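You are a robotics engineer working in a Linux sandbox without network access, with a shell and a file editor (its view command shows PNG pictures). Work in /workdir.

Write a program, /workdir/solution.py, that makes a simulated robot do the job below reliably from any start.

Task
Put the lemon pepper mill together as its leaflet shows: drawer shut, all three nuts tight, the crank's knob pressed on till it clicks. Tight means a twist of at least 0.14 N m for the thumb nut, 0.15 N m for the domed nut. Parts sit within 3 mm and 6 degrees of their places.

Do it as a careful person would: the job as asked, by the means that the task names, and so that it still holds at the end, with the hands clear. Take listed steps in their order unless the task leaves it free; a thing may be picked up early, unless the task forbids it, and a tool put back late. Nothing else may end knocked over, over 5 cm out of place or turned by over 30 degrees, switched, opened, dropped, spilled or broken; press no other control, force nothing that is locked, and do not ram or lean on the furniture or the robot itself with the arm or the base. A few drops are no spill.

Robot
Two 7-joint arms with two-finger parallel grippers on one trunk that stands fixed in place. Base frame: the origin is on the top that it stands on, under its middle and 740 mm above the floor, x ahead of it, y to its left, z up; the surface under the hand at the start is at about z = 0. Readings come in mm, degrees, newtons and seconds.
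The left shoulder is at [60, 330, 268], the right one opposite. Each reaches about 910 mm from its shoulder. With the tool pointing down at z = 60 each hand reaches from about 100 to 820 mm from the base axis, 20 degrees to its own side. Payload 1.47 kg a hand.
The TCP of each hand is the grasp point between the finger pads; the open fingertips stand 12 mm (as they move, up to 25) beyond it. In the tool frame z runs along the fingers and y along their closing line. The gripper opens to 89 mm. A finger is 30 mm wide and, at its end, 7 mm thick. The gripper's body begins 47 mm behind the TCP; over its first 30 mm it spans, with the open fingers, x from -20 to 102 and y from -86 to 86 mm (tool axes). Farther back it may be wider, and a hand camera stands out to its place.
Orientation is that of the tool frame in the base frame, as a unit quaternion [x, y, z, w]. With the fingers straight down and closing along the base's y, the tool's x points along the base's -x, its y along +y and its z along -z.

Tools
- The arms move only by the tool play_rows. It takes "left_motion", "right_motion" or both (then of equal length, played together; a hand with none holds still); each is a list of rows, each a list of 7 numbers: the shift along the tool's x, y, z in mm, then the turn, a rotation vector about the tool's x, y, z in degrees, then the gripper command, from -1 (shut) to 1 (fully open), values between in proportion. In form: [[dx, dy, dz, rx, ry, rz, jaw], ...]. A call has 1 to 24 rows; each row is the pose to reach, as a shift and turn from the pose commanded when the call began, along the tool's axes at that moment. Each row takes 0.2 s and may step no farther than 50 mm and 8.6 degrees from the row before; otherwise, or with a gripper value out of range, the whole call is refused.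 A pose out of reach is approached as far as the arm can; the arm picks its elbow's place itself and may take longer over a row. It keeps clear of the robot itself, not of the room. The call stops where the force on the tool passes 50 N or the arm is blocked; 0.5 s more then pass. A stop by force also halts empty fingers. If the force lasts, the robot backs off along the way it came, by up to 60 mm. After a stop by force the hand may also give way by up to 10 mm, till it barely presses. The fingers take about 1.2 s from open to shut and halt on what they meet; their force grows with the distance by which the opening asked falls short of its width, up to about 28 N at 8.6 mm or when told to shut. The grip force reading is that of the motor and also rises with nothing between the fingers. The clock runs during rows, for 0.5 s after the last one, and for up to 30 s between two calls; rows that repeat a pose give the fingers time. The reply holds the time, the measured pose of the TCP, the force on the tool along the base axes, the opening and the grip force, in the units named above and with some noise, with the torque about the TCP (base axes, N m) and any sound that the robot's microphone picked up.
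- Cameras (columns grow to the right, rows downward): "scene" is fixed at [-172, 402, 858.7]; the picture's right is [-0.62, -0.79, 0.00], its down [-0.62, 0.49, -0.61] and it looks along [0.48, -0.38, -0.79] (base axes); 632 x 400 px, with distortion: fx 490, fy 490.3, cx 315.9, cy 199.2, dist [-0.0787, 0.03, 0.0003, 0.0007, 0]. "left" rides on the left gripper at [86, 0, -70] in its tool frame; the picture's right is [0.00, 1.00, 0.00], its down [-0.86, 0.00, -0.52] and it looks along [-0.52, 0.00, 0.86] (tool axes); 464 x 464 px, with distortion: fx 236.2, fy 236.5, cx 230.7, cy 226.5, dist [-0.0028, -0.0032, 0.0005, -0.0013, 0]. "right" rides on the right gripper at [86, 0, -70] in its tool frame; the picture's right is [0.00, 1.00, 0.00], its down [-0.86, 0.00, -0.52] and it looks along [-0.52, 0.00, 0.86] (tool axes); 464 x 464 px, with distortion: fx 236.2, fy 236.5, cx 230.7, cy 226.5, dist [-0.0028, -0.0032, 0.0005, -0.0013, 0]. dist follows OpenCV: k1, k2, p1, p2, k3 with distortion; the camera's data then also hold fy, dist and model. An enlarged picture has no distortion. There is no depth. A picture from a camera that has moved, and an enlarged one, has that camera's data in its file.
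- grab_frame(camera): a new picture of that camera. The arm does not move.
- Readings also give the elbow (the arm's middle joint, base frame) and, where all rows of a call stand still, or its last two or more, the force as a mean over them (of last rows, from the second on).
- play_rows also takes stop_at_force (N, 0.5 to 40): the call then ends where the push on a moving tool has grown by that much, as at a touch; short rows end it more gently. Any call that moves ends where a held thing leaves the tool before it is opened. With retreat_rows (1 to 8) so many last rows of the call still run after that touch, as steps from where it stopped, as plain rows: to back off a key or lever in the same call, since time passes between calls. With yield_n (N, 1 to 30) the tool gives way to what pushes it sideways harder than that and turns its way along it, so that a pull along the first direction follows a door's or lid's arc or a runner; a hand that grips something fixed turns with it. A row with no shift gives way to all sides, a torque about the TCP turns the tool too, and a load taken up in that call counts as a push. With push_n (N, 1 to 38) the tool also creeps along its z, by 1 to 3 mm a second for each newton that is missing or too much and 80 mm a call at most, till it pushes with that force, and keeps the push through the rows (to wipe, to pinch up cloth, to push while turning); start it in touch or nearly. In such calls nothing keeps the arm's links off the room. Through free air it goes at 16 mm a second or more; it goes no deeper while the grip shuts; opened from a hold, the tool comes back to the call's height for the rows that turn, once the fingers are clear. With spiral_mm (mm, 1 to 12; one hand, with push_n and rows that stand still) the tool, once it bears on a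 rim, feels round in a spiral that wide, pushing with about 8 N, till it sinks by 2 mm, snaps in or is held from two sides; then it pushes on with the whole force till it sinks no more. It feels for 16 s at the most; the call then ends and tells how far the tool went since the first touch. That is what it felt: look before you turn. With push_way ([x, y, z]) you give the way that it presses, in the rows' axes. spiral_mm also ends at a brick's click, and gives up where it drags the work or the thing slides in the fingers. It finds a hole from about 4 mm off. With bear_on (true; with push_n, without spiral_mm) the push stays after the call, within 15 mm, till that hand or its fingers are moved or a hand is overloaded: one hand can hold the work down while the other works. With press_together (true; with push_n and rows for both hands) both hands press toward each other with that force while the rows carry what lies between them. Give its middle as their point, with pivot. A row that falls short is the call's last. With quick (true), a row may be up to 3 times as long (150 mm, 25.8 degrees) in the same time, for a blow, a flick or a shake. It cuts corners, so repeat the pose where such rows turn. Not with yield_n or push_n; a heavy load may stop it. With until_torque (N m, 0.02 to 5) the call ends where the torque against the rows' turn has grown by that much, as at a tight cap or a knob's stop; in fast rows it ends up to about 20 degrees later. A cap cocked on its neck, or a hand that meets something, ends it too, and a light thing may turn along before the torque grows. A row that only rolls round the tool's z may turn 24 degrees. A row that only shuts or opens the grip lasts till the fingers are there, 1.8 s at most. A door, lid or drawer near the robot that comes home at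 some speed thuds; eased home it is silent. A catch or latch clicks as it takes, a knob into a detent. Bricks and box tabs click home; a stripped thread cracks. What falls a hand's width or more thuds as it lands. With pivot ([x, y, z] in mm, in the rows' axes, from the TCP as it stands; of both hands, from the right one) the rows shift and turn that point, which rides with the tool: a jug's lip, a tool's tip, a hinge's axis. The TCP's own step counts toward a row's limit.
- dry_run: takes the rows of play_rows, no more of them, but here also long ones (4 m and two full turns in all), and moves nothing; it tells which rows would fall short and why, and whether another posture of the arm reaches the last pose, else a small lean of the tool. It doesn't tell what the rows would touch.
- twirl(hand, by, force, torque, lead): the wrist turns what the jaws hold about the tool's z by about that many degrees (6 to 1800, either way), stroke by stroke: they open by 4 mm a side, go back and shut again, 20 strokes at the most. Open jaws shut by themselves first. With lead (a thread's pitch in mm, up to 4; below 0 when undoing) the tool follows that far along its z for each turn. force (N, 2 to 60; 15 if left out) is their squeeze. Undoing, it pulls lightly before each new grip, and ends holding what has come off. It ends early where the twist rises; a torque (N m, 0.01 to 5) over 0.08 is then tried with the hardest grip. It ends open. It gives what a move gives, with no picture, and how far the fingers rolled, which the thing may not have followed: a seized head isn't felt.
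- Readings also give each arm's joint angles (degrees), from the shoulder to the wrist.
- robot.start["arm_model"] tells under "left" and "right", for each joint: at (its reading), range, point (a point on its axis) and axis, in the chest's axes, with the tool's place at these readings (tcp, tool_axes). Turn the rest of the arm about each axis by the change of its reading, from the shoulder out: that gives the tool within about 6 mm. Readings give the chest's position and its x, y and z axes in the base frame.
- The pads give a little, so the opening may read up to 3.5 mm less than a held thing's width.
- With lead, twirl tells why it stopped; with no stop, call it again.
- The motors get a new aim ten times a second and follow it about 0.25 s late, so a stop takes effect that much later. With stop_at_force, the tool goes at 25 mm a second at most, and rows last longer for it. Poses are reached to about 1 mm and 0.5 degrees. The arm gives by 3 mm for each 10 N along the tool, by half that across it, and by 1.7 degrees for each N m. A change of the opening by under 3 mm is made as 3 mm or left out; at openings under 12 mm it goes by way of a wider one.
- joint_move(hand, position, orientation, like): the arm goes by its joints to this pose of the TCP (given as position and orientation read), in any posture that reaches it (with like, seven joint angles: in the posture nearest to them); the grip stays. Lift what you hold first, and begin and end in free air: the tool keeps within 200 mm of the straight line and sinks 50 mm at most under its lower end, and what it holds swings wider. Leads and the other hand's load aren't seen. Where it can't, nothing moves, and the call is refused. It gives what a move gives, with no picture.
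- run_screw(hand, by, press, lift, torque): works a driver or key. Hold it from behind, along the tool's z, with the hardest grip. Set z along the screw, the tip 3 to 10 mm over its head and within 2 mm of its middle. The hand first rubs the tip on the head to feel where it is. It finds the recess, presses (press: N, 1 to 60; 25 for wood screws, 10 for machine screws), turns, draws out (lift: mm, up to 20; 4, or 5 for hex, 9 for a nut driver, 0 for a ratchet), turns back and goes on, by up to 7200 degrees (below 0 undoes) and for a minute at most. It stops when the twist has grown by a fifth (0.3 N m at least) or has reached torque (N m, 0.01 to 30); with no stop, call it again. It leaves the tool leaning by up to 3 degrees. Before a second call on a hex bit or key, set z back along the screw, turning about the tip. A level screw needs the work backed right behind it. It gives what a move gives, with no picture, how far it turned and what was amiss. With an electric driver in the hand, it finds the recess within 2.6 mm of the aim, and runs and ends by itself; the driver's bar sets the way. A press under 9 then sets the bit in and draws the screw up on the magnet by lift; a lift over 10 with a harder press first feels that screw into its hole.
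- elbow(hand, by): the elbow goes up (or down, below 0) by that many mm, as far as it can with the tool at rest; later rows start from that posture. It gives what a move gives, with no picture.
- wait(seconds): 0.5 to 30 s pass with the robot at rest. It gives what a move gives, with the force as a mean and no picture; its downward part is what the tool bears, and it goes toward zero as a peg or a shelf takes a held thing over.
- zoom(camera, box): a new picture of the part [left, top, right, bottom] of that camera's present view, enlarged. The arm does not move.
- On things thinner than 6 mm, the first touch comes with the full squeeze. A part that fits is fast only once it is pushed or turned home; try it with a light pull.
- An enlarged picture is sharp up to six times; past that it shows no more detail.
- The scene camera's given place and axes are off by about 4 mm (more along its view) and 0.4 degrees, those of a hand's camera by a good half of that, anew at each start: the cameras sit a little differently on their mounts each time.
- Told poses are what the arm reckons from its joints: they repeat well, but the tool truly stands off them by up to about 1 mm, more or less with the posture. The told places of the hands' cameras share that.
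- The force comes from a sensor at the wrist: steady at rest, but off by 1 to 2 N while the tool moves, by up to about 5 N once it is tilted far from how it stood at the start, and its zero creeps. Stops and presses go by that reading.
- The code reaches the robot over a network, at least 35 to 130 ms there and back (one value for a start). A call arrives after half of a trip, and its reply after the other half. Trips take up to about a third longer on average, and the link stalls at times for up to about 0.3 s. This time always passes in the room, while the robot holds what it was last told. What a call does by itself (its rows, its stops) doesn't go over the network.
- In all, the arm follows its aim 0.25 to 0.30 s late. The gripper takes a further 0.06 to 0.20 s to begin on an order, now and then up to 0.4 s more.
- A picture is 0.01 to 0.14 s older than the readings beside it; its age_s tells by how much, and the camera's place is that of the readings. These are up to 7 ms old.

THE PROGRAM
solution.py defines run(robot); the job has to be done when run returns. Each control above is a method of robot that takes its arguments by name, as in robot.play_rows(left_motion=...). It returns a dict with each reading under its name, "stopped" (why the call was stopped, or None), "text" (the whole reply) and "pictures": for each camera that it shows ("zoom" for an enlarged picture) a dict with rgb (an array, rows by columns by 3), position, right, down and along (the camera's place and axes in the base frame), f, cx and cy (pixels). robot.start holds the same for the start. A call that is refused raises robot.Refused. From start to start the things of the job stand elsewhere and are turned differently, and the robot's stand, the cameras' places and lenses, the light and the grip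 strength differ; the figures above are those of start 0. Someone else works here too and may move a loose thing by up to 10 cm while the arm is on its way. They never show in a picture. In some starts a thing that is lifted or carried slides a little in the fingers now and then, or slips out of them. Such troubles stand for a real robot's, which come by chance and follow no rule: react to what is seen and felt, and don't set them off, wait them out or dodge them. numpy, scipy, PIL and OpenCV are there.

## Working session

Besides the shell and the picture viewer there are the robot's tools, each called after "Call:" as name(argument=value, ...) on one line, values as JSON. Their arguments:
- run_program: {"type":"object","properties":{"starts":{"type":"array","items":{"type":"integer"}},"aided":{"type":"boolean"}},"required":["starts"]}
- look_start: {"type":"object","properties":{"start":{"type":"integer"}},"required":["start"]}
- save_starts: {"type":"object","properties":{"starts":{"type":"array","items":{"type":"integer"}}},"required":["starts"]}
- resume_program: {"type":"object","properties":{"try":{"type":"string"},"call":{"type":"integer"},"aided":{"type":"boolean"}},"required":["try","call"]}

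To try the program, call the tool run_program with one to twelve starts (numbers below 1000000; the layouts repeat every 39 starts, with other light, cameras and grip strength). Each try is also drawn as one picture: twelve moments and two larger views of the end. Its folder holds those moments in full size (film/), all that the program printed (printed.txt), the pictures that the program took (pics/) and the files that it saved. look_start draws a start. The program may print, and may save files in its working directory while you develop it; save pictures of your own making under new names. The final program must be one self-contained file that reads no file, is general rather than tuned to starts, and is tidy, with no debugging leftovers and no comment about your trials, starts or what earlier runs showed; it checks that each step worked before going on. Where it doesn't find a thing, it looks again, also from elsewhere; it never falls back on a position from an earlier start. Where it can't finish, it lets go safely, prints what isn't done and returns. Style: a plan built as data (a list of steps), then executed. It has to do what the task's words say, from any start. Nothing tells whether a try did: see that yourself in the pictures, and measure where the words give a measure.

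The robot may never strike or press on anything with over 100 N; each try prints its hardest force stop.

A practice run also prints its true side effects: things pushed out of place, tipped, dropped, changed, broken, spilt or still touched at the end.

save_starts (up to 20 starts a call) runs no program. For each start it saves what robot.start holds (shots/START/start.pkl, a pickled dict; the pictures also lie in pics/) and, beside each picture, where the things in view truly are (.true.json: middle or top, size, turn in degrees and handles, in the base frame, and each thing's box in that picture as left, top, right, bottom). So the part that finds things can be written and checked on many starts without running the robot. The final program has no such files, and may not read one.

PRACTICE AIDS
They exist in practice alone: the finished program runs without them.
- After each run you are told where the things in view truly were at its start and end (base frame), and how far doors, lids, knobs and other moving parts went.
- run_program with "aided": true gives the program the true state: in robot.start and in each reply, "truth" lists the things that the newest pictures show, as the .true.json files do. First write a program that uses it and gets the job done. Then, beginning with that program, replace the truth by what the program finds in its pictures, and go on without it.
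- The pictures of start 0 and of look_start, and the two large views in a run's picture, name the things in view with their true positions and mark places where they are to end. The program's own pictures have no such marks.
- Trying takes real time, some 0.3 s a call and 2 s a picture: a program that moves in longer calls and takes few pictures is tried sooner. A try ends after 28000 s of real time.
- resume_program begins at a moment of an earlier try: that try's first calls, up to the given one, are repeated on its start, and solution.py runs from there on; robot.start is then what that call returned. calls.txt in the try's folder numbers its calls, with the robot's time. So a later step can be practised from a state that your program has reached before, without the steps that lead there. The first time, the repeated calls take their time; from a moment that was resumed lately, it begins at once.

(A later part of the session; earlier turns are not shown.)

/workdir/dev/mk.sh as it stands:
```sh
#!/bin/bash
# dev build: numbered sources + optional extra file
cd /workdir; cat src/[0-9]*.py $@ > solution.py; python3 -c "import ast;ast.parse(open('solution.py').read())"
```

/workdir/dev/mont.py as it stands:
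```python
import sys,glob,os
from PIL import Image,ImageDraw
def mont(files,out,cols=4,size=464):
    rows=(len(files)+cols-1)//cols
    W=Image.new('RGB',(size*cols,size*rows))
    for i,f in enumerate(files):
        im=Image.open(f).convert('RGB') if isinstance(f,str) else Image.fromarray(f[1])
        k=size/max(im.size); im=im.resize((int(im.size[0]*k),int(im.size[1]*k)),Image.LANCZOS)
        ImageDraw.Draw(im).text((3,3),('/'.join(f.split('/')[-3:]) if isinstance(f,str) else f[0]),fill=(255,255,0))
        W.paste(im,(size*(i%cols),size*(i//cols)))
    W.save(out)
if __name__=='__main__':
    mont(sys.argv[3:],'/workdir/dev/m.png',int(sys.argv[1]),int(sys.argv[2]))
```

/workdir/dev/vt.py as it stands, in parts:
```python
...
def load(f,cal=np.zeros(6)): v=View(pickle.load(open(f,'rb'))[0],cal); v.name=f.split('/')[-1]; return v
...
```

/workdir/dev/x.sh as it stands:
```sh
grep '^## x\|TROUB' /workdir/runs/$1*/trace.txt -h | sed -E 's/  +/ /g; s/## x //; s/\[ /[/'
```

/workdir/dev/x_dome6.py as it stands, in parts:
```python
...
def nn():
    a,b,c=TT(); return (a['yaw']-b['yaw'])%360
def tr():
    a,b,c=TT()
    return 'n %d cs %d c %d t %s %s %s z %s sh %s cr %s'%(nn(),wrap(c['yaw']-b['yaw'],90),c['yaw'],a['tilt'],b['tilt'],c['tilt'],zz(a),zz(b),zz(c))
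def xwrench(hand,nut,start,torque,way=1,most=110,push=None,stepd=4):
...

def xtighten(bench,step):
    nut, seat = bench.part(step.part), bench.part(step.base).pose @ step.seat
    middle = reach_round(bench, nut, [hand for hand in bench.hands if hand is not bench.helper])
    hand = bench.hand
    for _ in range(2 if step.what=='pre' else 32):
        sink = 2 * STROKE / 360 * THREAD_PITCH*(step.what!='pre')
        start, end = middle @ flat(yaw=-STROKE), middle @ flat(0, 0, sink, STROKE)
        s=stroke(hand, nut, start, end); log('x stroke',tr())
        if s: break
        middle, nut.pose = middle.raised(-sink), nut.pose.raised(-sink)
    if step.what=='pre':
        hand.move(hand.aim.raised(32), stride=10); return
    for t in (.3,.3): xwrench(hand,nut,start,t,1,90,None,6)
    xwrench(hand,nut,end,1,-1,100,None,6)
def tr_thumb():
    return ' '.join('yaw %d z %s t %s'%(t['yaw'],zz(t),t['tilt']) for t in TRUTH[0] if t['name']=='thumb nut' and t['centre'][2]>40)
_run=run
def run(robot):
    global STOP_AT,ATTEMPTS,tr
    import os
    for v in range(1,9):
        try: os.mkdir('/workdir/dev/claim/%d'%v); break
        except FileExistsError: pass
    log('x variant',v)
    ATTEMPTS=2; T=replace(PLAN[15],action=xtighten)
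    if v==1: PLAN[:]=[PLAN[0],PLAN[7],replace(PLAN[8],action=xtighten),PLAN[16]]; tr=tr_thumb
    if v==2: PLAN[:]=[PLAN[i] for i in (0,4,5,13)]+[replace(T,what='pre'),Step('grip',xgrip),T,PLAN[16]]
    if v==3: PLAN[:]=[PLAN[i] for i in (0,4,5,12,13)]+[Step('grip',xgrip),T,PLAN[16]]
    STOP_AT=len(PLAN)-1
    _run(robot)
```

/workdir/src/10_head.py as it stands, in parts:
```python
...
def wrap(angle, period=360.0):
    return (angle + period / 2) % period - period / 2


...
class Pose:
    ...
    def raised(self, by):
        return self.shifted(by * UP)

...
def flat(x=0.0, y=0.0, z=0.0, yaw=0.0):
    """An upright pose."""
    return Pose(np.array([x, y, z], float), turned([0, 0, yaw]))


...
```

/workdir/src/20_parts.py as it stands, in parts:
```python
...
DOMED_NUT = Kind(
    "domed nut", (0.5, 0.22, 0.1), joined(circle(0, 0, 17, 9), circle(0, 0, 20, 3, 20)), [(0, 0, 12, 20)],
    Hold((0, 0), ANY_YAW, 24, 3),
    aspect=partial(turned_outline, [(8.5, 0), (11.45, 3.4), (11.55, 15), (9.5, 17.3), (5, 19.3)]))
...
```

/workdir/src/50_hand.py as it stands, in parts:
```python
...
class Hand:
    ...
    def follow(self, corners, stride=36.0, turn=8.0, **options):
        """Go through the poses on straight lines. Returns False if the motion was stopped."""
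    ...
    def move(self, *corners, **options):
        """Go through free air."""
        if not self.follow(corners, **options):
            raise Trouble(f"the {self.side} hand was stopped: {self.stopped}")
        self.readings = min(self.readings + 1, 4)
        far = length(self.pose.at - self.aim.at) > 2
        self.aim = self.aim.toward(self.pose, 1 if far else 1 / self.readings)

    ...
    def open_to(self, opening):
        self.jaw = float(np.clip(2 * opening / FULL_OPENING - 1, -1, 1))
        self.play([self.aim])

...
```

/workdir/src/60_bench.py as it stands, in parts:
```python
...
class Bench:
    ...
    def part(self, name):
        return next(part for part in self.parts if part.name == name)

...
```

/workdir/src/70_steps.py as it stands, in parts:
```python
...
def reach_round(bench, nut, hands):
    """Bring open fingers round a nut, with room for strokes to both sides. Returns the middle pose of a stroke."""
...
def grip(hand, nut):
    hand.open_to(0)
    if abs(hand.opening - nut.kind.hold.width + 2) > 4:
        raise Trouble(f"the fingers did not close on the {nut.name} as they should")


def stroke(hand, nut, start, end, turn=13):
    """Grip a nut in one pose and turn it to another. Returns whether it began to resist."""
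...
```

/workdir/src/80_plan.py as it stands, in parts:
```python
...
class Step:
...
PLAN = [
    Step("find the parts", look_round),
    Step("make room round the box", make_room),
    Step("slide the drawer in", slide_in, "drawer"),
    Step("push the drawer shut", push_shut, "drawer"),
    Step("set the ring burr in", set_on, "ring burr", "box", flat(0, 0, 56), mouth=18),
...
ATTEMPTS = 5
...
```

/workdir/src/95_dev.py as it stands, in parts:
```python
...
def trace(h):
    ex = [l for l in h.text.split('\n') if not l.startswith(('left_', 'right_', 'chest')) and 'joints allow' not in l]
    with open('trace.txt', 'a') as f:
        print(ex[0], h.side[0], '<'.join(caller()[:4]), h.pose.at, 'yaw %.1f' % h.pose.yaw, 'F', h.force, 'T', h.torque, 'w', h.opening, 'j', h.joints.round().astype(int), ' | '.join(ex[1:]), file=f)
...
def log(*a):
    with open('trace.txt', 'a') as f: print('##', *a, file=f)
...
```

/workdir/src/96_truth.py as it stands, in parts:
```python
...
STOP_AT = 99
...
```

```bash
cd /workdir; for s in 37 115 154 193; do dev/x.sh 041_start$s | sed -E 's/ sh [0-9/]+//; s/ cr [0-9/]+//; s/pic //' | paste - - ; cat runs/041_start$s/printed.txt; done
```

```text
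variant 4	choices 14
45 start 0.0 [0.1 -0.3 0.3] 171.8 n 169 cs 0 c -92 t 0 0 6 z 143/153/163	46 grip 1500.0 [-0.5 -0.2 0.6] 171.6 n 109 cs 0 c -92 t 0 0 6 z 139/149/159
47 pull 1 1500.0 [0.2 0.5 -2.1] 171.9 n 109 cs 0 c -92 t 0 0 6 z 140/150/159	48 pull 3 1500.0 [0.7 0.8 -5.6] 172.9 n 109 cs 0 c -92 t 0 0 6 z 141/150/160
49 pull 5 1500.0 [1.2 1.1 -10.6] 174.2 n 109 cs 0 c -92 t 0 0 6 z 142/152/161	50 pull -3 1500.0 [-0.7 0.7 2.9] 171.6 n 109 cs 0 c -92 t 0 0 6 z 139/149/159
51 pull 0 1500.0 [-0.3 1.1 -2.3] 171.7 n 109 cs 0 c -92 t 0 0 6 z 139/149/159	52 open 1500.0 [0. -0.3 0.3] 171.9 n 109 cs 0 c -92 t 0 0 6 z 139/149/159
53 0 -45 T 0.00 1920.0 [-0.3 -0.8 0.7] 170.5 n 49 cs 0 c -92 t 0 0 3 z 138/148/158	54 0 -23 T 0.00 1942.0 [0.2 0.2 0.3] 170.4 n 27 cs 0 c -92 t 0 0 2 z 138/148/158
55 0 -1 T 0.02 1964.0 [-0.9 -0.4 0.2] 170.4 n 5 cs 0 c -92 t 0 0 2 z 138/148/158	56 0 21 T 0.00 1986.0 [-1.3 -0.3 0.2] 170.3 n 343 cs 0 c -92 t 0 0 2 z 138/148/158
57 0 43 T 0.02 2008.0 [-1.1 -0.4 0.4] 170.3 n 321 cs 0 c -92 t 0 0 2 z 138/148/158	58 0 65 T 0.01 2031.0 [-1.9 0.2 0.6] 170.2 n 298 cs -1 c -93 t 0 0 2 z 138/148/158
59 open 2032.0 [-0.2 -0.4 0.1] 170.1 n 297 cs -1 c -93 t 0 0 2 z 138/148/158	60 1 -45 T 0.02 2052.0 [0.9 1.2 0.2] 169.4 n 277 cs -1 c -93 t 0 0 1 z 138/148/158
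61 1 -23 T 0.02 2075.0 [0.1 -0.1 0.3] 169.3 n 254 cs -2 c -94 t 0 0 1 z 138/148/158	62 1 -1 T 0.03 2097.0 [0.2 0.1 -0.5] 169.4 n 232 cs -3 c -95 t 0 0 1 z 138/148/157
63 1 21 T 0.03 2118.0 [0.2 0.3 -0.4] 169.2 n 211 cs -4 c -96 t 0 0 0 z 138/148/157	64 1 43 T 0.04 2141.0 [0.3 0.3 -0.8] 169.4 n 188 cs -5 c -97 t 0 0 0 z 138/148/158
65 1 65 T 0.05 2163.0 [0.8 0. -1.9] 169.6 n 166 cs -6 c -98 t 0 0 0 z 138/148/157	66 open 2162.0 [-0.1 -0.5 0.3] 169.0 n 167 cs -6 c -98 t 0 0 0 z 137/147/157
67 2 -45 T 0.03 2182.0 [0. -1.1 0.4] 169.8 n 147 cs -6 c -98 t 0 0 0 z 137/147/157	68 2 -23 T 0.06 2204.0 [-1.5 -1.4 0.9] 169.7 n 125 cs -6 c -98 t 0 0 0 z 137/147/157
69 2 -1 T 0.06 2226.0 [-2.6 -1.7 1.2] 169.7 n 103 cs -6 c -98 t 0 0 0 z 137/147/157	70 2 21 T 0.07 2248.0 [-2.3 -1.4 0.9] 169.6 n 81 cs -6 c -98 t 0 0 0 z 137/147/157
71 2 43 T 0.07 2270.0 [-2.4 -1.4 1.2] 169.8 n 59 cs -6 c -98 t 0 0 0 z 137/147/157	72 2 65 T 0.15 2292.0 [-1.7 0. 0.3] 169.7 n 37 cs -7 c -99 t 0 0 0 z 137/147/157
73 open 2291.0 [-0.3 -0.1 0.3] 169.5 n 38 cs -7 c -99 t 0 0 1 z 137/147/157	74 3 -45 T 0.15 2291.0 [-1.6 -2. 7.1] 166.7 n 38 cs -7 c -100 t 0 0 0 z 137/147/157
75 3 -23 T 0.12 2293.0 [-0.8 -1.3 7.4] 166.6 n 36 cs -7 c -119 t 1 1 1 z 137/147/157	76 3 -1 T 0.13 2315.0 [-0.4 -0.8 6.9] 166.5 n 14 cs -7 c -119 t 0 0 1 z 137/147/157
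77 3 21 T 0.15 2337.0 [-1.3 -2. 7.7] 166.4 n 352 cs -8 c -120 t 1 1 1 z 137/147/157	78 3 43 T 0.16 2338.0 [-1.6 -2. 7.9] 166.5 n 351 cs -8 c -141 t 1 1 1 z 137/147/157
79 3 65 T 0.23 2339.0 [-0.5 -1.7 7.4] 166.2 n 350 cs -9 c -163 t 0 0 0 z 137/147/157	80 open 2336.0 [-0.1 -0.2 0.1] 169.8 n 353 cs -7 c -161 t 1 1 1 z 137/147/157
81 4 -45 T 0.12 2339.0 [0.5 0. -5.5] 171.2 n 350 cs -10 c 178 t 1 1 1 z 138/149/159	82 4 -23 T 0.09 2340.0 [0. -0.2 -4.1] 170.9 n 349 cs -11 c 156 t 1 1 1 z 138/148/158
83 4 -1 T 0.28 2339.0 [-1.6 -1.8 -3.5] 171.2 n 350 cs -10 c 141 t 2 2 2 z 138/148/159	84 4 21 T 0.01 2336.0 [0. -0.2 -3.1] 171.6 n 353 cs -7 c 144 t 2 2 2 z 137/148/158
85 4 43 T 0.32 2337.0 [0.9 -1.8 -1.1] 171.9 n 352 cs -8 c 139 t 2 2 2 z 138/148/158	86 4 65 T 0.06 2336.0 [0.2 -3.7 0.5] 172.1 n 353 cs -7 c 140 t 2 2 2 z 137/148/158
87 open 2337.0 [-0.2 -0.3 0.1] 169.6 n 352 cs -7 c 141 t 3 3 3 z 137/147/158	
variant 2	choices 14
46 start 0.0 [-0.4 -0.4 -0.9] 171.4 n 175 cs 0 c -87 t 0 0 6 z 143/153/163	47 grip 1505.0 [-2.1 0.8 -0.7] 171.4 n 110 cs 0 c -86 t 0 0 6 z 139/149/159
48 pull 1 1505.0 [-1.9 0.6 -1. ] 171.5 n 110 cs 0 c -86 t 0 0 6 z 139/149/159	49 pull 3 1505.0 [-0.7 0.5 -4. ] 172.2 n 110 cs 0 c -86 t 0 0 6 z 140/150/160
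50 pull 5 1505.0 [-0.5 -0.1 -9.6] 173.3 n 110 cs 0 c -86 t 0 0 6 z 141/151/161	51 pull -3 1505.0 [-2.6 -1.4 2.2] 171.3 n 110 cs 0 c -86 t 0 0 6 z 139/149/159
52 pull 0 1505.0 [-1.5 -0.2 -0.9] 171.3 n 110 cs 0 c -86 t 0 0 6 z 139/149/159	53 open 1505.0 [-0.6 -0.3 -0.6] 171.3 n 110 cs 0 c -86 t 0 0 6 z 139/149/159
54 0 -45 T 0.01 1916.0 [-0.5 -0.1 -0.7] 170.1 n 59 cs 0 c -86 t 0 0 3 z 138/148/158	55 0 -23 T 0.00 1938.0 [-0.7 0.1 -1. ] 170.1 n 37 cs 0 c -86 t 0 0 3 z 138/148/158
56 0 -1 T -0.03 1960.0 [-0.9 0.3 -0.8] 170.0 n 15 cs 0 c -86 t 0 0 3 z 138/148/158	57 0 21 T 0.03 1982.0 [-2.2 1.1 -1. ] 170.0 n 353 cs 0 c -86 t 0 0 2 z 138/148/158
58 0 43 T 0.03 2004.0 [-2.4 1.5 -0.9] 169.9 n 331 cs 0 c -86 t 0 0 2 z 138/148/158	59 0 65 T 0.01 2026.0 [-2.6 1.7 -1. ] 169.9 n 309 cs 0 c -86 t 0 0 2 z 138/148/158
60 open 2026.0 [-0.9 -0.2 -1. ] 169.8 n 309 cs 0 c -86 t 0 0 2 z 138/148/158	61 1 -45 T 0.01 2034.0 [0.6 1.6 -0.9] 169.7 n 301 cs 0 c -86 t 0 0 2 z 138/148/158
62 1 -23 T 0.03 2056.0 [-1. -0.1 -1.2] 169.7 n 279 cs 0 c -86 t 0 0 2 z 138/148/158	63 1 -1 T 0.01 2078.0 [-1.2 1.4 -2.2] 169.8 n 257 cs -1 c -87 t 0 0 1 z 138/148/158
64 1 21 T 0.01 2100.0 [-1.8 1.7 -3. ] 170.0 n 235 cs -2 c -88 t 0 0 1 z 138/148/158	65 1 43 T 0.04 2122.0 [-2.9 1.4 -2.2] 169.5 n 213 cs -2 c -88 t 0 0 1 z 138/148/158
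66 1 65 T 0.04 2144.0 [-2.5 2.3 -2.4] 169.4 n 191 cs -3 c -89 t 0 0 1 z 138/148/158	67 open 2144.0 [-1.1 -0.5 -0.9] 169.3 n 191 cs -3 c -89 t 0 0 0 z 138/147/157
68 2 -45 T 0.01 2169.0 [0.1 0.7 -1.2] 169.5 n 166 cs -4 c -90 t 0 0 0 z 138/147/157	69 2 -23 T 0.02 2191.0 [-1.6 -0.2 -1.4] 169.5 n 144 cs -4 c -90 t 0 0 0 z 137/147/157
70 2 -1 T 0.03 2213.0 [-1.4 1. -3. ] 169.7 n 122 cs -5 c -91 t 0 0 0 z 138/148/157	71 2 21 T 0.02 2235.0 [-1.7 1.4 -3. ] 169.4 n 100 cs -6 c -92 t 0 0 1 z 137/147/157
72 2 43 T 0.07 2257.0 [-2.7 1.7 -2.9] 169.5 n 78 cs -6 c -92 t 0 0 1 z 137/147/157	73 2 65 T 0.07 2279.0 [-2.4 1.6 -3.8] 169.7 n 56 cs -6 c -92 t 1 1 1 z 138/148/158
74 open 2279.0 [-0.8 -0.4 -1. ] 169.4 n 56 cs -6 c -92 t 0 0 1 z 137/147/157	75 3 -45 T 0.09 2303.0 [-4.7 -3.7 11.5] 168.6 n 32 cs -7 c -93 t 0 0 0 z 137/147/157
76 3 -23 T 0.11 2325.0 [-5.1 -3.8 11.3] 168.5 n 10 cs -7 c -93 t 0 0 0 z 137/147/157	77 3 -1 T 0.21 2344.0 [-3.6 -3.3 9.9] 168.3 n 351 cs -8 c -96 t 0 0 0 z 137/147/157
78 3 21 T 0.13 2344.0 [-3.6 -2. 8.2] 168.2 n 351 cs -8 c -118 t 0 0 0 z 137/147/157	79 3 43 T 0.13 2345.0 [-2.5 -1. 7.4] 168.2 n 350 cs -9 c -140 t 0 0 0 z 137/147/157
80 3 65 T 0.18 2345.0 [-3. -1.6 8.5] 168.2 n 350 cs -8 c -161 t 0 0 0 z 137/147/157	81 open 2343.0 [-0.8 -0.2 -1.2] 169.9 n 352 cs -7 c -160 t 0 0 0 z 137/147/157
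82 4 -45 T 0.09 2345.0 [0.2 -0.4 -6.9] 171.2 n 350 cs -10 c 179 t 0 0 0 z 139/149/159	83 4 -23 T 0.07 2346.0 [-0.9 0.1 -6.6] 171.1 n 349 cs -10 c 157 t 0 0 0 z 139/149/159
84 4 -1 T 0.13 2359.0 [-2.5 0.7 -5.7] 170.9 n 336 cs -8 c 150 t 1 1 1 z 139/149/159	85 4 21 T 0.12 2381.0 [-3.1 1.1 -5.5] 171.0 n 314 cs -8 c 150 t 1 1 1 z 138/148/158
86 4 43 T 0.22 2388.0 [-2.8 1.3 -6.5] 171.4 n 307 cs -8 c 144 t 1 1 1 z 138/148/158	87 4 65 T -0.04 2386.0 [-0.7 1.5 -4. ] 171.9 n 309 cs -6 c 148 t 2 2 2 z 138/148/158
88 open 2386.0 [-0.7 -0.4 -1. ] 169.7 n 309 cs -6 c 148 t 2 2 1 z 137/148/158	
variant 3	choices 14
46 start 0.0 [-0.4 -0.1 0.5] 172.1 n 175 cs 0 c -94 t 0 0 6 z 143/153/163	47 grip 1506.0 [-0.6 -0.6 0.6] 171.4 n 109 cs 0 c -94 t 0 0 6 z 139/149/159
48 pull 1 1506.0 [0.4 0.5 -2.3] 171.9 n 109 cs 0 c -94 t 0 0 6 z 140/150/160	49 pull 3 1506.0 [0.7 0.8 -6. ] 172.9 n 109 cs 0 c -94 t 0 0 6 z 141/151/161
50 pull 5 1506.0 [1. 1. -10.7] 174.1 n 109 cs 0 c -94 t 0 0 6 z 142/152/162	51 pull -3 1506.0 [-1.2 0.6 2.8] 171.4 n 109 cs 0 c -94 t 0 0 6 z 139/149/159
52 pull 0 1506.0 [-0.5 1.4 -2. ] 171.1 n 109 cs 0 c -94 t 0 0 6 z 139/149/159	53 open 1506.0 [-0.9 -0.5 0.3] 171.3 n 109 cs 0 c -94 t 0 0 6 z 139/149/159
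54 0 -45 T 0.02 1925.0 [-1. -1.3 3.6] 170.8 n 50 cs 0 c -94 t 0 0 3 z 138/148/158	55 0 -23 T 0.00 1947.0 [-0.6 -0.3 0.9] 170.8 n 28 cs 0 c -94 t 0 0 2 z 138/148/158
56 0 -1 T 0.03 1969.0 [-0.7 -0.4 0.5] 170.7 n 6 cs 0 c -94 t 0 0 2 z 138/148/158	57 0 21 T 0.00 1991.0 [-0.3 -0.4 0.3] 170.6 n 344 cs 0 c -94 t 0 0 2 z 138/148/158
58 0 43 T 0.03 2014.0 [-1. -1.2 1.2] 170.6 n 321 cs 0 c -94 t 0 0 2 z 138/148/158	59 0 65 T 0.03 2037.0 [-1.3 -1. 1.1] 170.5 n 298 cs 0 c -94 t 0 0 2 z 138/148/158
60 open 2038.0 [-0.7 -0.3 0.4] 169.4 n 297 cs 0 c -94 t 0 0 2 z 138/148/158	61 1 -45 T 0.01 2058.0 [0. 0.3 0.7] 169.6 n 277 cs 0 c -94 t 0 0 2 z 138/148/158
62 1 -23 T 0.03 2080.0 [-0.1 0.3 0.1] 169.6 n 255 cs -1 c -95 t 0 0 1 z 138/148/157	63 1 -1 T 0.02 2102.0 [0.2 0.9 -0.2] 169.5 n 233 cs -1 c -95 t 0 0 1 z 138/148/157
64 1 21 T 0.03 2123.0 [-0.3 -0.5 0.3] 169.5 n 212 cs -6 c -101 t 1 1 1 z 138/148/158	65 1 43 T 0.01 2146.0 [0.1 -0.5 -0.6] 169.5 n 189 cs -6 c -101 t 1 1 1 z 138/148/157
66 1 65 T 0.04 2168.0 [-0.5 -0.1 -1.5] 169.6 n 167 cs -6 c -101 t 1 1 1 z 138/148/158	67 open 2168.0 [-0.6 -0.6 0.3] 169.3 n 167 cs -6 c -101 t 1 1 1 z 137/147/157
68 2 -45 T 0.04 2188.0 [-0.9 -1.1 0.7] 169.7 n 147 cs -6 c -101 t 1 1 1 z 137/147/157	69 2 -23 T 0.06 2210.0 [-0.7 -1. 0.4] 169.6 n 125 cs -6 c -101 t 1 1 1 z 137/147/157
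70 2 -1 T 0.09 2232.0 [-0.7 -1.3 0.5] 169.5 n 103 cs -6 c -101 t 1 1 1 z 137/147/157	71 2 21 T 0.14 2252.0 [-0.5 -1.6 0.6] 169.4 n 83 cs -7 c -103 t 1 1 1 z 137/147/157
72 2 43 T 0.08 2266.0 [-0.5 -1.1 0.3] 169.7 n 69 cs -7 c -111 t 1 1 1 z 137/147/157	73 2 65 T 0.12 2288.0 [-0.7 -1.3 0.3] 169.6 n 47 cs -7 c -111 t 1 1 1 z 137/147/157
74 open 2288.0 [-0.7 -0.2 0.4] 169.6 n 47 cs -6 c -111 t 1 1 1 z 137/147/157	75 3 -45 T -0.02 2292.0 [-1.7 -1.3 6.7] 166.9 n 43 cs -7 c -112 t 1 1 1 z 137/147/157
76 3 -23 T 0.17 2299.0 [-1.3 -2. 5.7] 166.2 n 36 cs -8 c -121 t 1 1 1 z 137/147/157	77 3 -1 T 0.11 2320.0 [-1.6 -1.7 5.6] 166.2 n 15 cs -8 c -121 t 1 1 1 z 137/147/157
78 3 21 T 0.12 2342.0 [-0.3 -2.2 5.3] 166.1 n 353 cs -7 c -120 t 1 1 1 z 137/147/157	79 3 43 T 0.12 2343.0 [-0.2 -2.4 5.6] 166.1 n 352 cs -8 c -142 t 1 1 1 z 137/147/157
80 3 65 T 0.17 2344.0 [0. -3.1 5.8] 166.0 n 351 cs -8 c -163 t 1 1 1 z 137/147/157	81 open 2342.0 [-0.5 -0.1 0.1] 169.5 n 353 cs -7 c -162 t 1 1 1 z 137/147/157
82 4 -45 T 0.14 2345.0 [0.1 -0.3 -6.1] 171.4 n 350 cs -10 c 177 t 1 1 1 z 139/149/159	83 4 -23 T 0.08 2346.0 [0. -0.5 -5.5] 171.2 n 349 cs -11 c 154 t 2 2 2 z 138/149/159
84 4 -1 T 0.27 2345.0 [0.1 -1.2 -5.6] 171.4 n 350 cs -9 c 140 t 3 3 3 z 138/149/159	85 4 21 T 0.02 2342.0 [1.6 -2. -2.8] 172.0 n 353 cs -7 c 142 t 3 3 3 z 137/148/159
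86 4 43 T 0.32 2343.0 [1.7 -3.7 -1.2] 172.5 n 352 cs -8 c 139 t 3 3 3 z 137/148/158	87 4 65 T 0.05 2342.0 [-0.2 -5.3 -0.2] 172.4 n 353 cs -7 c 140 t 2 2 2 z 137/148/158
88 open 2343.0 [-0.8 -0.5 0.1] 170.1 n 352 cs -7 c 141 t 3 3 3 z 137/147/158	
variant 1	## TROUBLE set the ring burr in the left hand was stopped: stopped in row 7 (left hand): the held thing left the tool; the commanded pose is now the measured one
## TROUBLE set the ring burr in the ring burr is not where it was	
Trying to set the ring burr in: the left hand was stopped: stopped in row 7 (left hand): the held thing left the tool; the commanded pose is now the measured one.
Trying to set the ring burr in: the ring burr is not where it was.
Not done: set the ring burr in; set the shaft in; grip; set the domed nut on; tighten the domed nut; free the crank.
```

```bash
cd /workdir && python3 dev/L.py 4 400 runs/041_start37/v0{45,52,59,66,69,73,77,80}_*.pkl
```

```text
(no output)
```

View /workdir/dev/m.png

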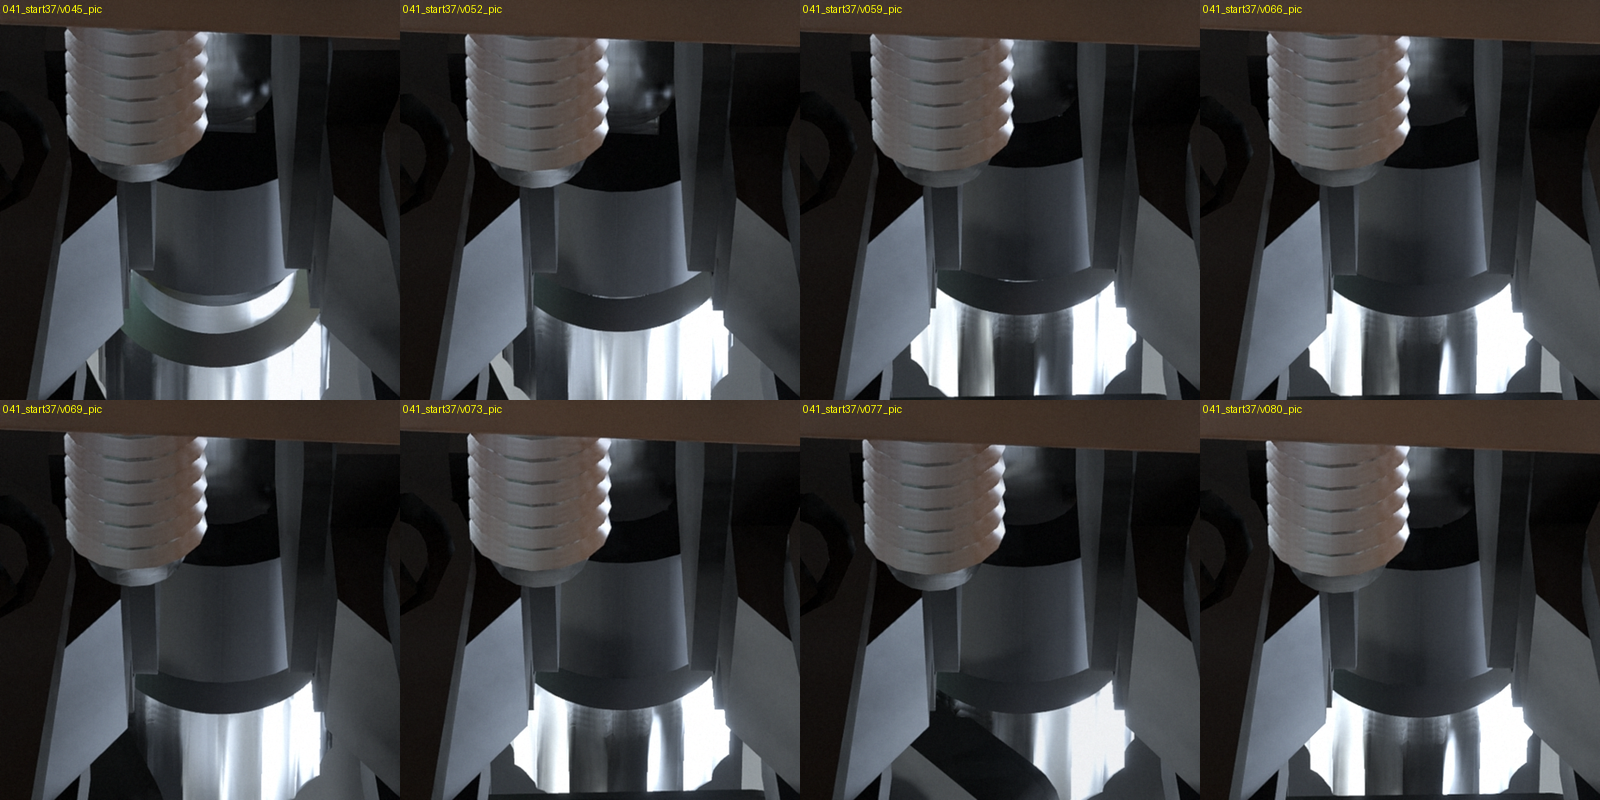

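```bash
cd /workdir && cat > dev/t21.py <<'E'
import pickle,glob,re,numpy as np,cv2,sys
for run in ('041_start37','041_start115'):
    tot={}
    for l in open('runs/%s/trace.txt'%run):
        m=re.match(r'## x pic (\d+) (.*?) (\d+)\.0 \[.*(t \d \d \d)',l)
        if m: tot[int(m[1])]=(m[2],int(m[3]),m[4])
    out=[]
    for k,(tag,t,tl) in tot.items():
        d=pickle.load(open(glob.glob('runs/%s/v%03d*.pkl'%(run,k))[0],'rb')); g=d['shot']['rgb'].astype(float).mean(2); H=len(g); s=H/400
        g=np.log(cv2.GaussianBlur(g,(0,0),1.2)+8)
        def edge(c0,c1,r0,r1):
            p=np.diff(g[:,int(c0*s):int(c1*s)],axis=0).clip(0).mean(1); i=int(r0*s)+np.argmax(p[int(r0*s):int(r1*s)])
            w=p[i-3:i+4]; return (i+(w*np.arange(-3,4)).sum()/w.sum())/s
        out.append('%s %d %s nut %.1f hub %.1f'%(tag,t,tl,edge(210,232,300,390),edge(210,232,150,205)))
    print(run,H); print('\n'.join('%-52s %s'%p for p in zip(out[:22],out[22:]+['']*3)))
E
python3 dev/t21.py
```

```text
041_start37 464
start 0 t 0 0 6 nut 366.0 hub 189.3                  2 -45 T 0.03 2182 t 0 0 0 nut 313.8 hub 166.1
grip 1500 t 0 0 6 nut 329.2 hub 189.0                2 -23 T 0.06 2204 t 0 0 0 nut 312.8 hub 165.4
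pull 1 1500 t 0 0 6 nut 329.1 hub 189.2              2 -1 T 0.06 2226 t 0 0 0 nut 312.8 hub 165.1
pull 3 1500 t 0 0 6 nut 332.4 hub 192.4              2 21 T 0.07 2248 t 0 0 0 nut 312.4 hub 164.6
pull 5 1500 t 0 0 6 nut 338.8 hub 199.1              2 43 T 0.07 2270 t 0 0 0 nut 312.8 hub 165.4
pull -3 1500 t 0 0 6 nut 347.0 hub 205.5             2 65 T 0.15 2292 t 0 0 0 nut 312.3 hub 165.3
pull 0 1500 t 0 0 6 nut 331.1 hub 191.1              open 2291 t 0 0 1 nut 308.8 hub 161.7
open 1500 t 0 0 6 nut 330.4 hub 190.4                3 -45 T 0.15 2291 t 0 0 0 nut 309.6 hub 163.1
0 -45 T 0.00 1920 t 0 0 3 nut 320.7 hub 174.2        3 -23 T 0.12 2293 t 1 1 1 nut 316.8 hub 170.0
0 -23 T 0.00 1942 t 0 0 2 nut 321.1 hub 174.1        3 -1 T 0.13 2315 t 0 0 1 nut 314.0 hub 166.9
0 -1 T 0.02 1964 t 0 0 2 nut 320.7 hub 173.0         3 21 T 0.15 2337 t 1 1 1 nut 312.6 hub 165.7
0 21 T 0.00 1986 t 0 0 2 nut 320.4 hub 172.4         3 43 T 0.16 2338 t 1 1 1 nut 383.9 hub 169.5
0 43 T 0.02 2008 t 0 0 2 nut 319.3 hub 171.1         3 65 T 0.23 2339 t 0 0 0 nut 372.7 hub 170.5
0 65 T 0.01 2031 t 0 0 2 nut 317.1 hub 169.2         open 2336 t 1 1 1 nut 316.3 hub 169.2
open 2032 t 0 0 2 nut 313.8 hub 166.4                4 -45 T 0.12 2339 t 1 1 1 nut 317.3 hub 172.5
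1 -45 T 0.02 2052 t 0 0 1 nut 315.4 hub 167.6        4 -23 T 0.09 2340 t 1 1 1 nut 332.4 hub 187.7
1 -23 T 0.02 2075 t 0 0 1 nut 314.0 hub 166.3        4 -1 T 0.28 2339 t 2 2 2 nut 316.5 hub 174.9
1 -1 T 0.03 2097 t 0 0 1 nut 313.3 hub 165.7         4 21 T 0.01 2336 t 2 2 2 nut 319.2 hub 177.9
1 21 T 0.03 2118 t 0 0 0 nut 313.7 hub 165.7         4 43 T 0.32 2337 t 2 2 2 nut 310.1 hub 169.7
1 43 T 0.04 2141 t 0 0 0 nut 314.5 hub 166.8         4 65 T 0.06 2336 t 2 2 2 nut 312.3 hub 172.0
1 65 T 0.05 2163 t 0 0 0 nut 315.5 hub 167.6         open 2337 t 3 3 3 nut 311.5 hub 171.2
open 2162 t 0 0 0 nut 315.6 hub 167.6                
041_start115 464
start 0 t 0 0 6 nut 342.9 hub 165.8                  2 -45 T 0.01 2169 t 0 0 0 nut 387.6 hub 150.4
grip 1505 t 0 0 6 nut 305.6 hub 164.6                2 -23 T 0.02 2191 t 0 0 0 nut 390.0 hub 157.7
pull 1 1505 t 0 0 6 nut 304.2 hub 164.3              2 -1 T 0.03 2213 t 0 0 0 nut 304.8 hub 201.8
pull 3 1505 t 0 0 6 nut 303.9 hub 163.1              2 21 T 0.02 2235 t 0 0 1 nut 389.8 hub 151.4
pull 5 1505 t 0 0 6 nut 313.5 hub 173.0              2 43 T 0.07 2257 t 0 0 1 nut 389.9 hub 197.2
pull -3 1505 t 0 0 6 nut 322.9 hub 183.0             2 65 T 0.07 2279 t 1 1 1 nut 366.5 hub 190.7
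pull 0 1505 t 0 0 6 nut 315.1 hub 174.8              open 2279 t 0 0 1 nut 336.3 hub 198.7
open 1505 t 0 0 6 nut 306.6 hub 165.6                3 -45 T 0.09 2303 t 0 0 0 nut 386.7 hub 167.1
0 -45 T 0.01 1916 t 0 0 3 nut 361.7 hub 149.9        3 -23 T 0.11 2325 t 0 0 0 nut 390.1 hub 150.7
0 -23 T 0.00 1938 t 0 0 3 nut 389.4 hub 148.6        3 -1 T 0.21 2344 t 0 0 0 nut 385.8 hub 149.8
0 -1 T -0.03 1960 t 0 0 3 nut 298.6 hub 148.8        3 21 T 0.13 2344 t 0 0 0 nut 299.8 hub 152.4
0 21 T 0.03 1982 t 0 0 2 nut 300.4 hub 148.2         3 43 T 0.13 2345 t 0 0 0 nut 313.7 hub 149.4
0 43 T 0.03 2004 t 0 0 2 nut 307.3 hub 148.1         3 65 T 0.18 2345 t 0 0 0 nut 366.5 hub 194.3
0 65 T 0.01 2026 t 0 0 2 nut 381.7 hub 202.0         open 2343 t 0 0 0 nut 330.3 hub 194.4
open 2026 t 0 0 2 nut 352.5 hub 182.6                4 -45 T 0.09 2345 t 0 0 0 nut 299.2 hub 148.0
1 -45 T 0.01 2034 t 0 0 2 nut 390.5 hub 203.3        4 -23 T 0.07 2346 t 0 0 0 nut 313.5 hub 166.4
1 -23 T 0.03 2056 t 0 0 2 nut 355.6 hub 151.5        4 -1 T 0.13 2359 t 1 1 1 nut 305.7 hub 159.8
1 -1 T 0.01 2078 t 0 0 1 nut 389.7 hub 197.3         4 21 T 0.12 2381 t 1 1 1 nut 305.0 hub 159.2
1 21 T 0.01 2100 t 0 0 1 nut 300.0 hub 202.0         4 43 T 0.22 2388 t 1 1 1 nut 298.7 hub 154.1
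1 43 T 0.04 2122 t 0 0 1 nut 298.5 hub 148.4         4 65 T -0.04 2386 t 2 2 2 nut 331.8 hub 152.4
1 65 T 0.04 2144 t 0 0 1 nut 369.6 hub 195.5         open 2386 t 2 2 1 nut 309.4 hub 149.1
open 2144 t 0 0 0 nut 299.5 hub 175.9                
```

```bash
cd /workdir && rm -rf dev/claim; mkdir dev/claim; python3 - <<'E'
s=open('dev/x_dome6.py').read()
a=s.index('def xtighten'); b=s.index('def tr_thumb')
s=s[:a]+'''def xtighten(bench,step):
    nut, seat = bench.part(step.part), bench.part(step.base).pose @ step.seat
    middle = reach_round(bench, nut, [hand for hand in bench.hands if hand is not bench.helper])
    hand = bench.hand
    S=dict(total=0,last=nn()); log('x start',tr())
    def total():
        S['total']+=wrap(S['last']-nn()); S['last']=nn(); return S['total']
    def mid(): return middle.raised(-min(5.8,total()/360))
    for _ in range(20):
        if total()>2090: break
        by=min(130,2100-total()); m=mid(); hand.move(m@flat(yaw=wrap(m.yaw-hand.aim.yaw)))
        stroke(hand,nut,m@flat(yaw=-65),m@flat(0,0,by/360,by-65)); total()
    log('x total',total())
    xwrench(hand,nut,mid()@flat(yaw=-65),.3,1,125,None,6)
    for k in range(8):
        m=mid(); hand.move(m@flat(yaw=wrap(m.yaw-hand.aim.yaw))); hand.move(m@flat(yaw=-65),turn=23); grip(hand,nut); T=[]
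        for turn in (0,65): hand.follow([m@flat(yaw=turn)],turn=8 if k<4 else 23); T.append(hand.torque[2])
        hand.open_to(32); log('x force',total(),np.array(T),tr())
    xwrench(hand,nut,mid()@flat(yaw=65),1,-1,70,None,6)
'''+s[b:]
a=s.index("    if v==1:"); b=s.index("    STOP_AT=len")
s=s[:a]+"""    global seats_for
    sf=seats_for
    def seats_for(bench,hand,part,held,seat,rise):
        for c in sf(bench,hand,part,held,seat,rise):
            if part.kind is not DOMED_NUT or c[3]%45==0: yield c
    D=replace(PLAN[13],seat=PLAN[13].seat@flat(yaw=11*v))
    PLAN[:]=[PLAN[i] for i in (0,4,5)]+[D,Step('grip',xgrip),T,PLAN[16]]; ATTEMPTS=4
"""+s[b:]
open('dev/x_dome9.py','w').write(s)
E
dev/mk.sh dev/x_dome9.py
```

```text
(no output)
```

Call:
run_program(starts=[37,115,154,232], aided=true)

```text
start 37: the program ran to its end; ended at 625 s after 447 calls; force stops 0; side effects: pm shaft is still touched; picture: runs/042_start37/film.png
truly, at the start (base frame, mm): mill box middle [289.0, 43.0, 44.0], turned -92.0 degrees; mill drawer middle [85.0, 182.0, 20.0], turned 53.0 degrees; ring burr middle [371.0, 348.0, 14.0], turned -160.0 degrees; burr shaft middle [289.0, 277.0, 46.0], turned 37.0 degrees; copper hopper middle [378.0, 224.0, 18.0], turned 83.0 degrees; setting collar middle [151.0, -14.0, 7.0], turned 61.0 degrees; crank middle [145.0, -102.0, 12.0], turned -15.0 degrees; thumb nut middle [253.0, -143.0, 8.0], turned 49.0 degrees; thumb nut middle [245.0, -75.0, 8.0], turned 145.0 degrees; domed nut middle [375.0, -27.0, 10.0], turned 98.0 degrees; crank knob middle [421.0, -78.0, 17.0], turned -57.0 degrees; leaflet middle [565.0, 43.0, 133.0], turned -90.0 degrees; juice glass middle [300.0, -360.0, 31.0], turned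 -90.0 degrees
truly, at the end (base frame, mm): mill box middle [289.0, 43.0, 44.0], turned -92.0 degrees; mill drawer middle [85.0, 182.0, 20.0], turned 53.0 degrees; ring burr middle [289.0, 42.0, 70.0], turned -134.0 degrees; burr shaft middle [289.0, 42.0, 102.0], turned 42.0 degrees; copper hopper middle [378.0, 224.0, 18.0], turned 83.0 degrees; setting collar middle [151.0, -14.0, 7.0], turned 61.0 degrees; crank middle [145.0, -102.0, 12.0], turned -15.0 degrees; thumb nut middle [253.0, -143.0, 8.0], turned 49.0 degrees; thumb nut middle [245.0, -75.0, 8.0], turned 145.0 degrees; domed nut middle [289.0, 42.0, 147.0], turned 172.0 degrees; crank knob middle [421.0, -78.0, 17.0], turned -57.0 degrees; leaflet middle [565.0, 43.0, 133.0], turned -90.0 degrees; juice glass middle [300.0, -360.0, 31.0], turned -90.0 degrees

start 115: the program ran to its end; ended at 731 s after 538 calls; force stops 0; side effects: pm shaft is still touched; picture: runs/042_start115/film.png
truly, at the start (base frame, mm): mill box middle [289.0, 43.0, 44.0], turned -92.0 degrees; mill drawer middle [85.0, 182.0, 20.0], turned 53.0 degrees; ring burr middle [371.0, 349.0, 14.0], turned -160.0 degrees; burr shaft middle [289.0, 277.0, 46.0], turned 37.0 degrees; copper hopper middle [378.0, 224.0, 18.0], turned 83.0 degrees; setting collar middle [151.0, -14.0, 7.0], turned 61.0 degrees; crank middle [145.0, -102.0, 12.0], turned -15.0 degrees; thumb nut middle [253.0, -143.0, 8.0], turned 49.0 degrees; thumb nut middle [245.0, -75.0, 8.0], turned 145.0 degrees; domed nut middle [375.0, -27.0, 10.0], turned 98.0 degrees; crank knob middle [421.0, -78.0, 17.0], turned -57.0 degrees; leaflet middle [565.0, 43.0, 133.0], turned -90.0 degrees; juice glass middle [300.0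, -360.0, 31.0], turned -90.0 degrees
truly, at the end (base frame, mm): mill box middle [289.0, 43.0, 44.0], turned -92.0 degrees; mill drawer middle [85.0, 182.0, 20.0], turned 53.0 degrees; ring burr middle [288.0, 43.0, 70.0], turned -127.0 degrees; burr shaft middle [288.0, 43.0, 102.0], turned 74.0 degrees; copper hopper middle [378.0, 224.0, 18.0], turned 83.0 degrees; setting collar middle [151.0, -14.0, 7.0], turned 61.0 degrees; crank middle [145.0, -102.0, 12.0], turned -15.0 degrees; thumb nut middle [253.0, -143.0, 8.0], turned 49.0 degrees; thumb nut middle [245.0, -75.0, 8.0], turned 145.0 degrees; domed nut middle [288.0, 42.0, 147.0], turned 125.0 degrees; crank knob middle [421.0, -78.0, 17.0], turned -57.0 degrees; leaflet middle [565.0, 43.0, 133.0], turned -90.0 degrees; juice glass middle [300.0, -360.0, 31.0], turned -90.0 degrees
Trying to set the shaft in: the left hand was stopped: stopped in row 7 (left hand): the held thing left the tool; the commanded pose is now the measured one.

start 154: the program ran to its end; ended at 740 s after 518 calls; force stops 0; side effects: pm shaft is still touched; picture: runs/042_start154/film.png
truly, at the start (base frame, mm): mill box middle [289.0, 43.0, 44.0], turned -92.0 degrees; mill drawer middle [85.0, 182.0, 20.0], turned 53.0 degrees; ring burr middle [371.0, 349.0, 14.0], turned -160.0 degrees; burr shaft middle [289.0, 277.0, 46.0], turned 37.0 degrees; copper hopper middle [378.0, 224.0, 18.0], turned 83.0 degrees; setting collar middle [151.0, -14.0, 7.0], turned 61.0 degrees; crank middle [145.0, -102.0, 12.0], turned -15.0 degrees; thumb nut middle [253.0, -143.0, 8.0], turned 49.0 degrees; thumb nut middle [245.0, -75.0, 8.0], turned 145.0 degrees; domed nut middle [375.0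, -27.0, 10.0], turned 98.0 degrees; crank knob middle [421.0, -78.0, 17.0], turned -57.0 degrees; leaflet middle [565.0, 43.0, 133.0], turned -90.0 degrees; juice glass middle [300.0, -360.0, 31.0], turned -90.0 degrees
truly, at the end (base frame, mm): mill box middle [289.0, 43.0, 44.0], turned -92.0 degrees; mill drawer middle [85.0, 182.0, 20.0], turned 53.0 degrees; ring burr middle [290.0, 43.0, 70.0], turned -120.0 degrees; burr shaft middle [289.0, 43.0, 103.0], turned 45.0 degrees; copper hopper middle [378.0, 224.0, 18.0], turned 83.0 degrees; setting collar middle [151.0, -14.0, 7.0], turned 61.0 degrees; crank middle [145.0, -102.0, 12.0], turned -15.0 degrees; thumb nut middle [253.0, -143.0, 8.0], turned 49.0 degrees; thumb nut middle [245.0, -75.0, 8.0], turned 145.0 degrees; domed nut middle [289.0, 43.0, 148.0], turned -54.0 degrees; crank knob middle [421.0, -78.0, 17.0], turned -57.0 degrees; leaflet middle [565.0, 43.0, 133.0], turned -90.0 degrees; juice glass middle [300.0, -360.0, 31.0], turned -90.0 degrees
Trying to set the domed nut on: the domed nut is not where it was.

start 232: the program ran to its end; ended at 592 s after 446 calls; force stops 0; side effects: pm shaft is still touched; picture: runs/042_start232/film.png
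truly, at the start (base frame, mm): mill box middle [289.0, 43.0, 44.0], turned -92.0 degrees; mill drawer middle [85.0, 182.0, 20.0], turned 53.0 degrees; ring burr middle [371.0, 348.0, 14.0], turned -160.0 degrees; burr shaft middle [289.0, 277.0, 46.0], turned 37.0 degrees; copper hopper middle [378.0, 224.0, 18.0], turned 83.0 degrees; setting collar middle [151.0, -14.0, 7.0], turned 61.0 degrees; crank middle [145.0, -102.0, 12.0], turned -15.0 degrees; thumb nut middle [253.0, -143.0, 8.0], turned 49.0 degrees; thumb nut middle [245.0, -75.0, 8.0], turned 145.0 degrees; domed nut middle [375.0, -27.0, 10.0], turned 98.0 degrees; crank knob middle [421.0, -78.0, 17.0], turned -57.0 degrees; leaflet middle [565.0, 43.0, 133.0], turned -90.0 degrees; juice glass middle [300.0, -360.0, 31.0], turned -90.0 degrees
truly, at the end (base frame, mm): mill box middle [289.0, 43.0, 44.0], turned -92.0 degrees; mill drawer middle [85.0, 182.0, 20.0], turned 53.0 degrees; ring burr middle [289.0, 43.0, 70.0], turned -118.0 degrees; burr shaft middle [289.0, 43.0, 102.0], turned 96.0 degrees; copper hopper middle [378.0, 224.0, 18.0], turned 83.0 degrees; setting collar middle [151.0, -14.0, 7.0], turned 61.0 degrees; crank middle [145.0, -102.0, 12.0], turned -15.0 degrees; thumb nut middle [245.0, -75.0, 8.0], turned 145.0 degrees; domed nut middle [289.0, 43.0, 147.0], turned 171.0 degrees; crank knob middle [421.0, -78.0, 17.0], turned -57.0 degrees; leaflet middle [565.0, 43.0, 133.0], turned -90.0 degrees; juice glass middle [300.0, -360.0, 31.0], turned -90.0 degrees
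```

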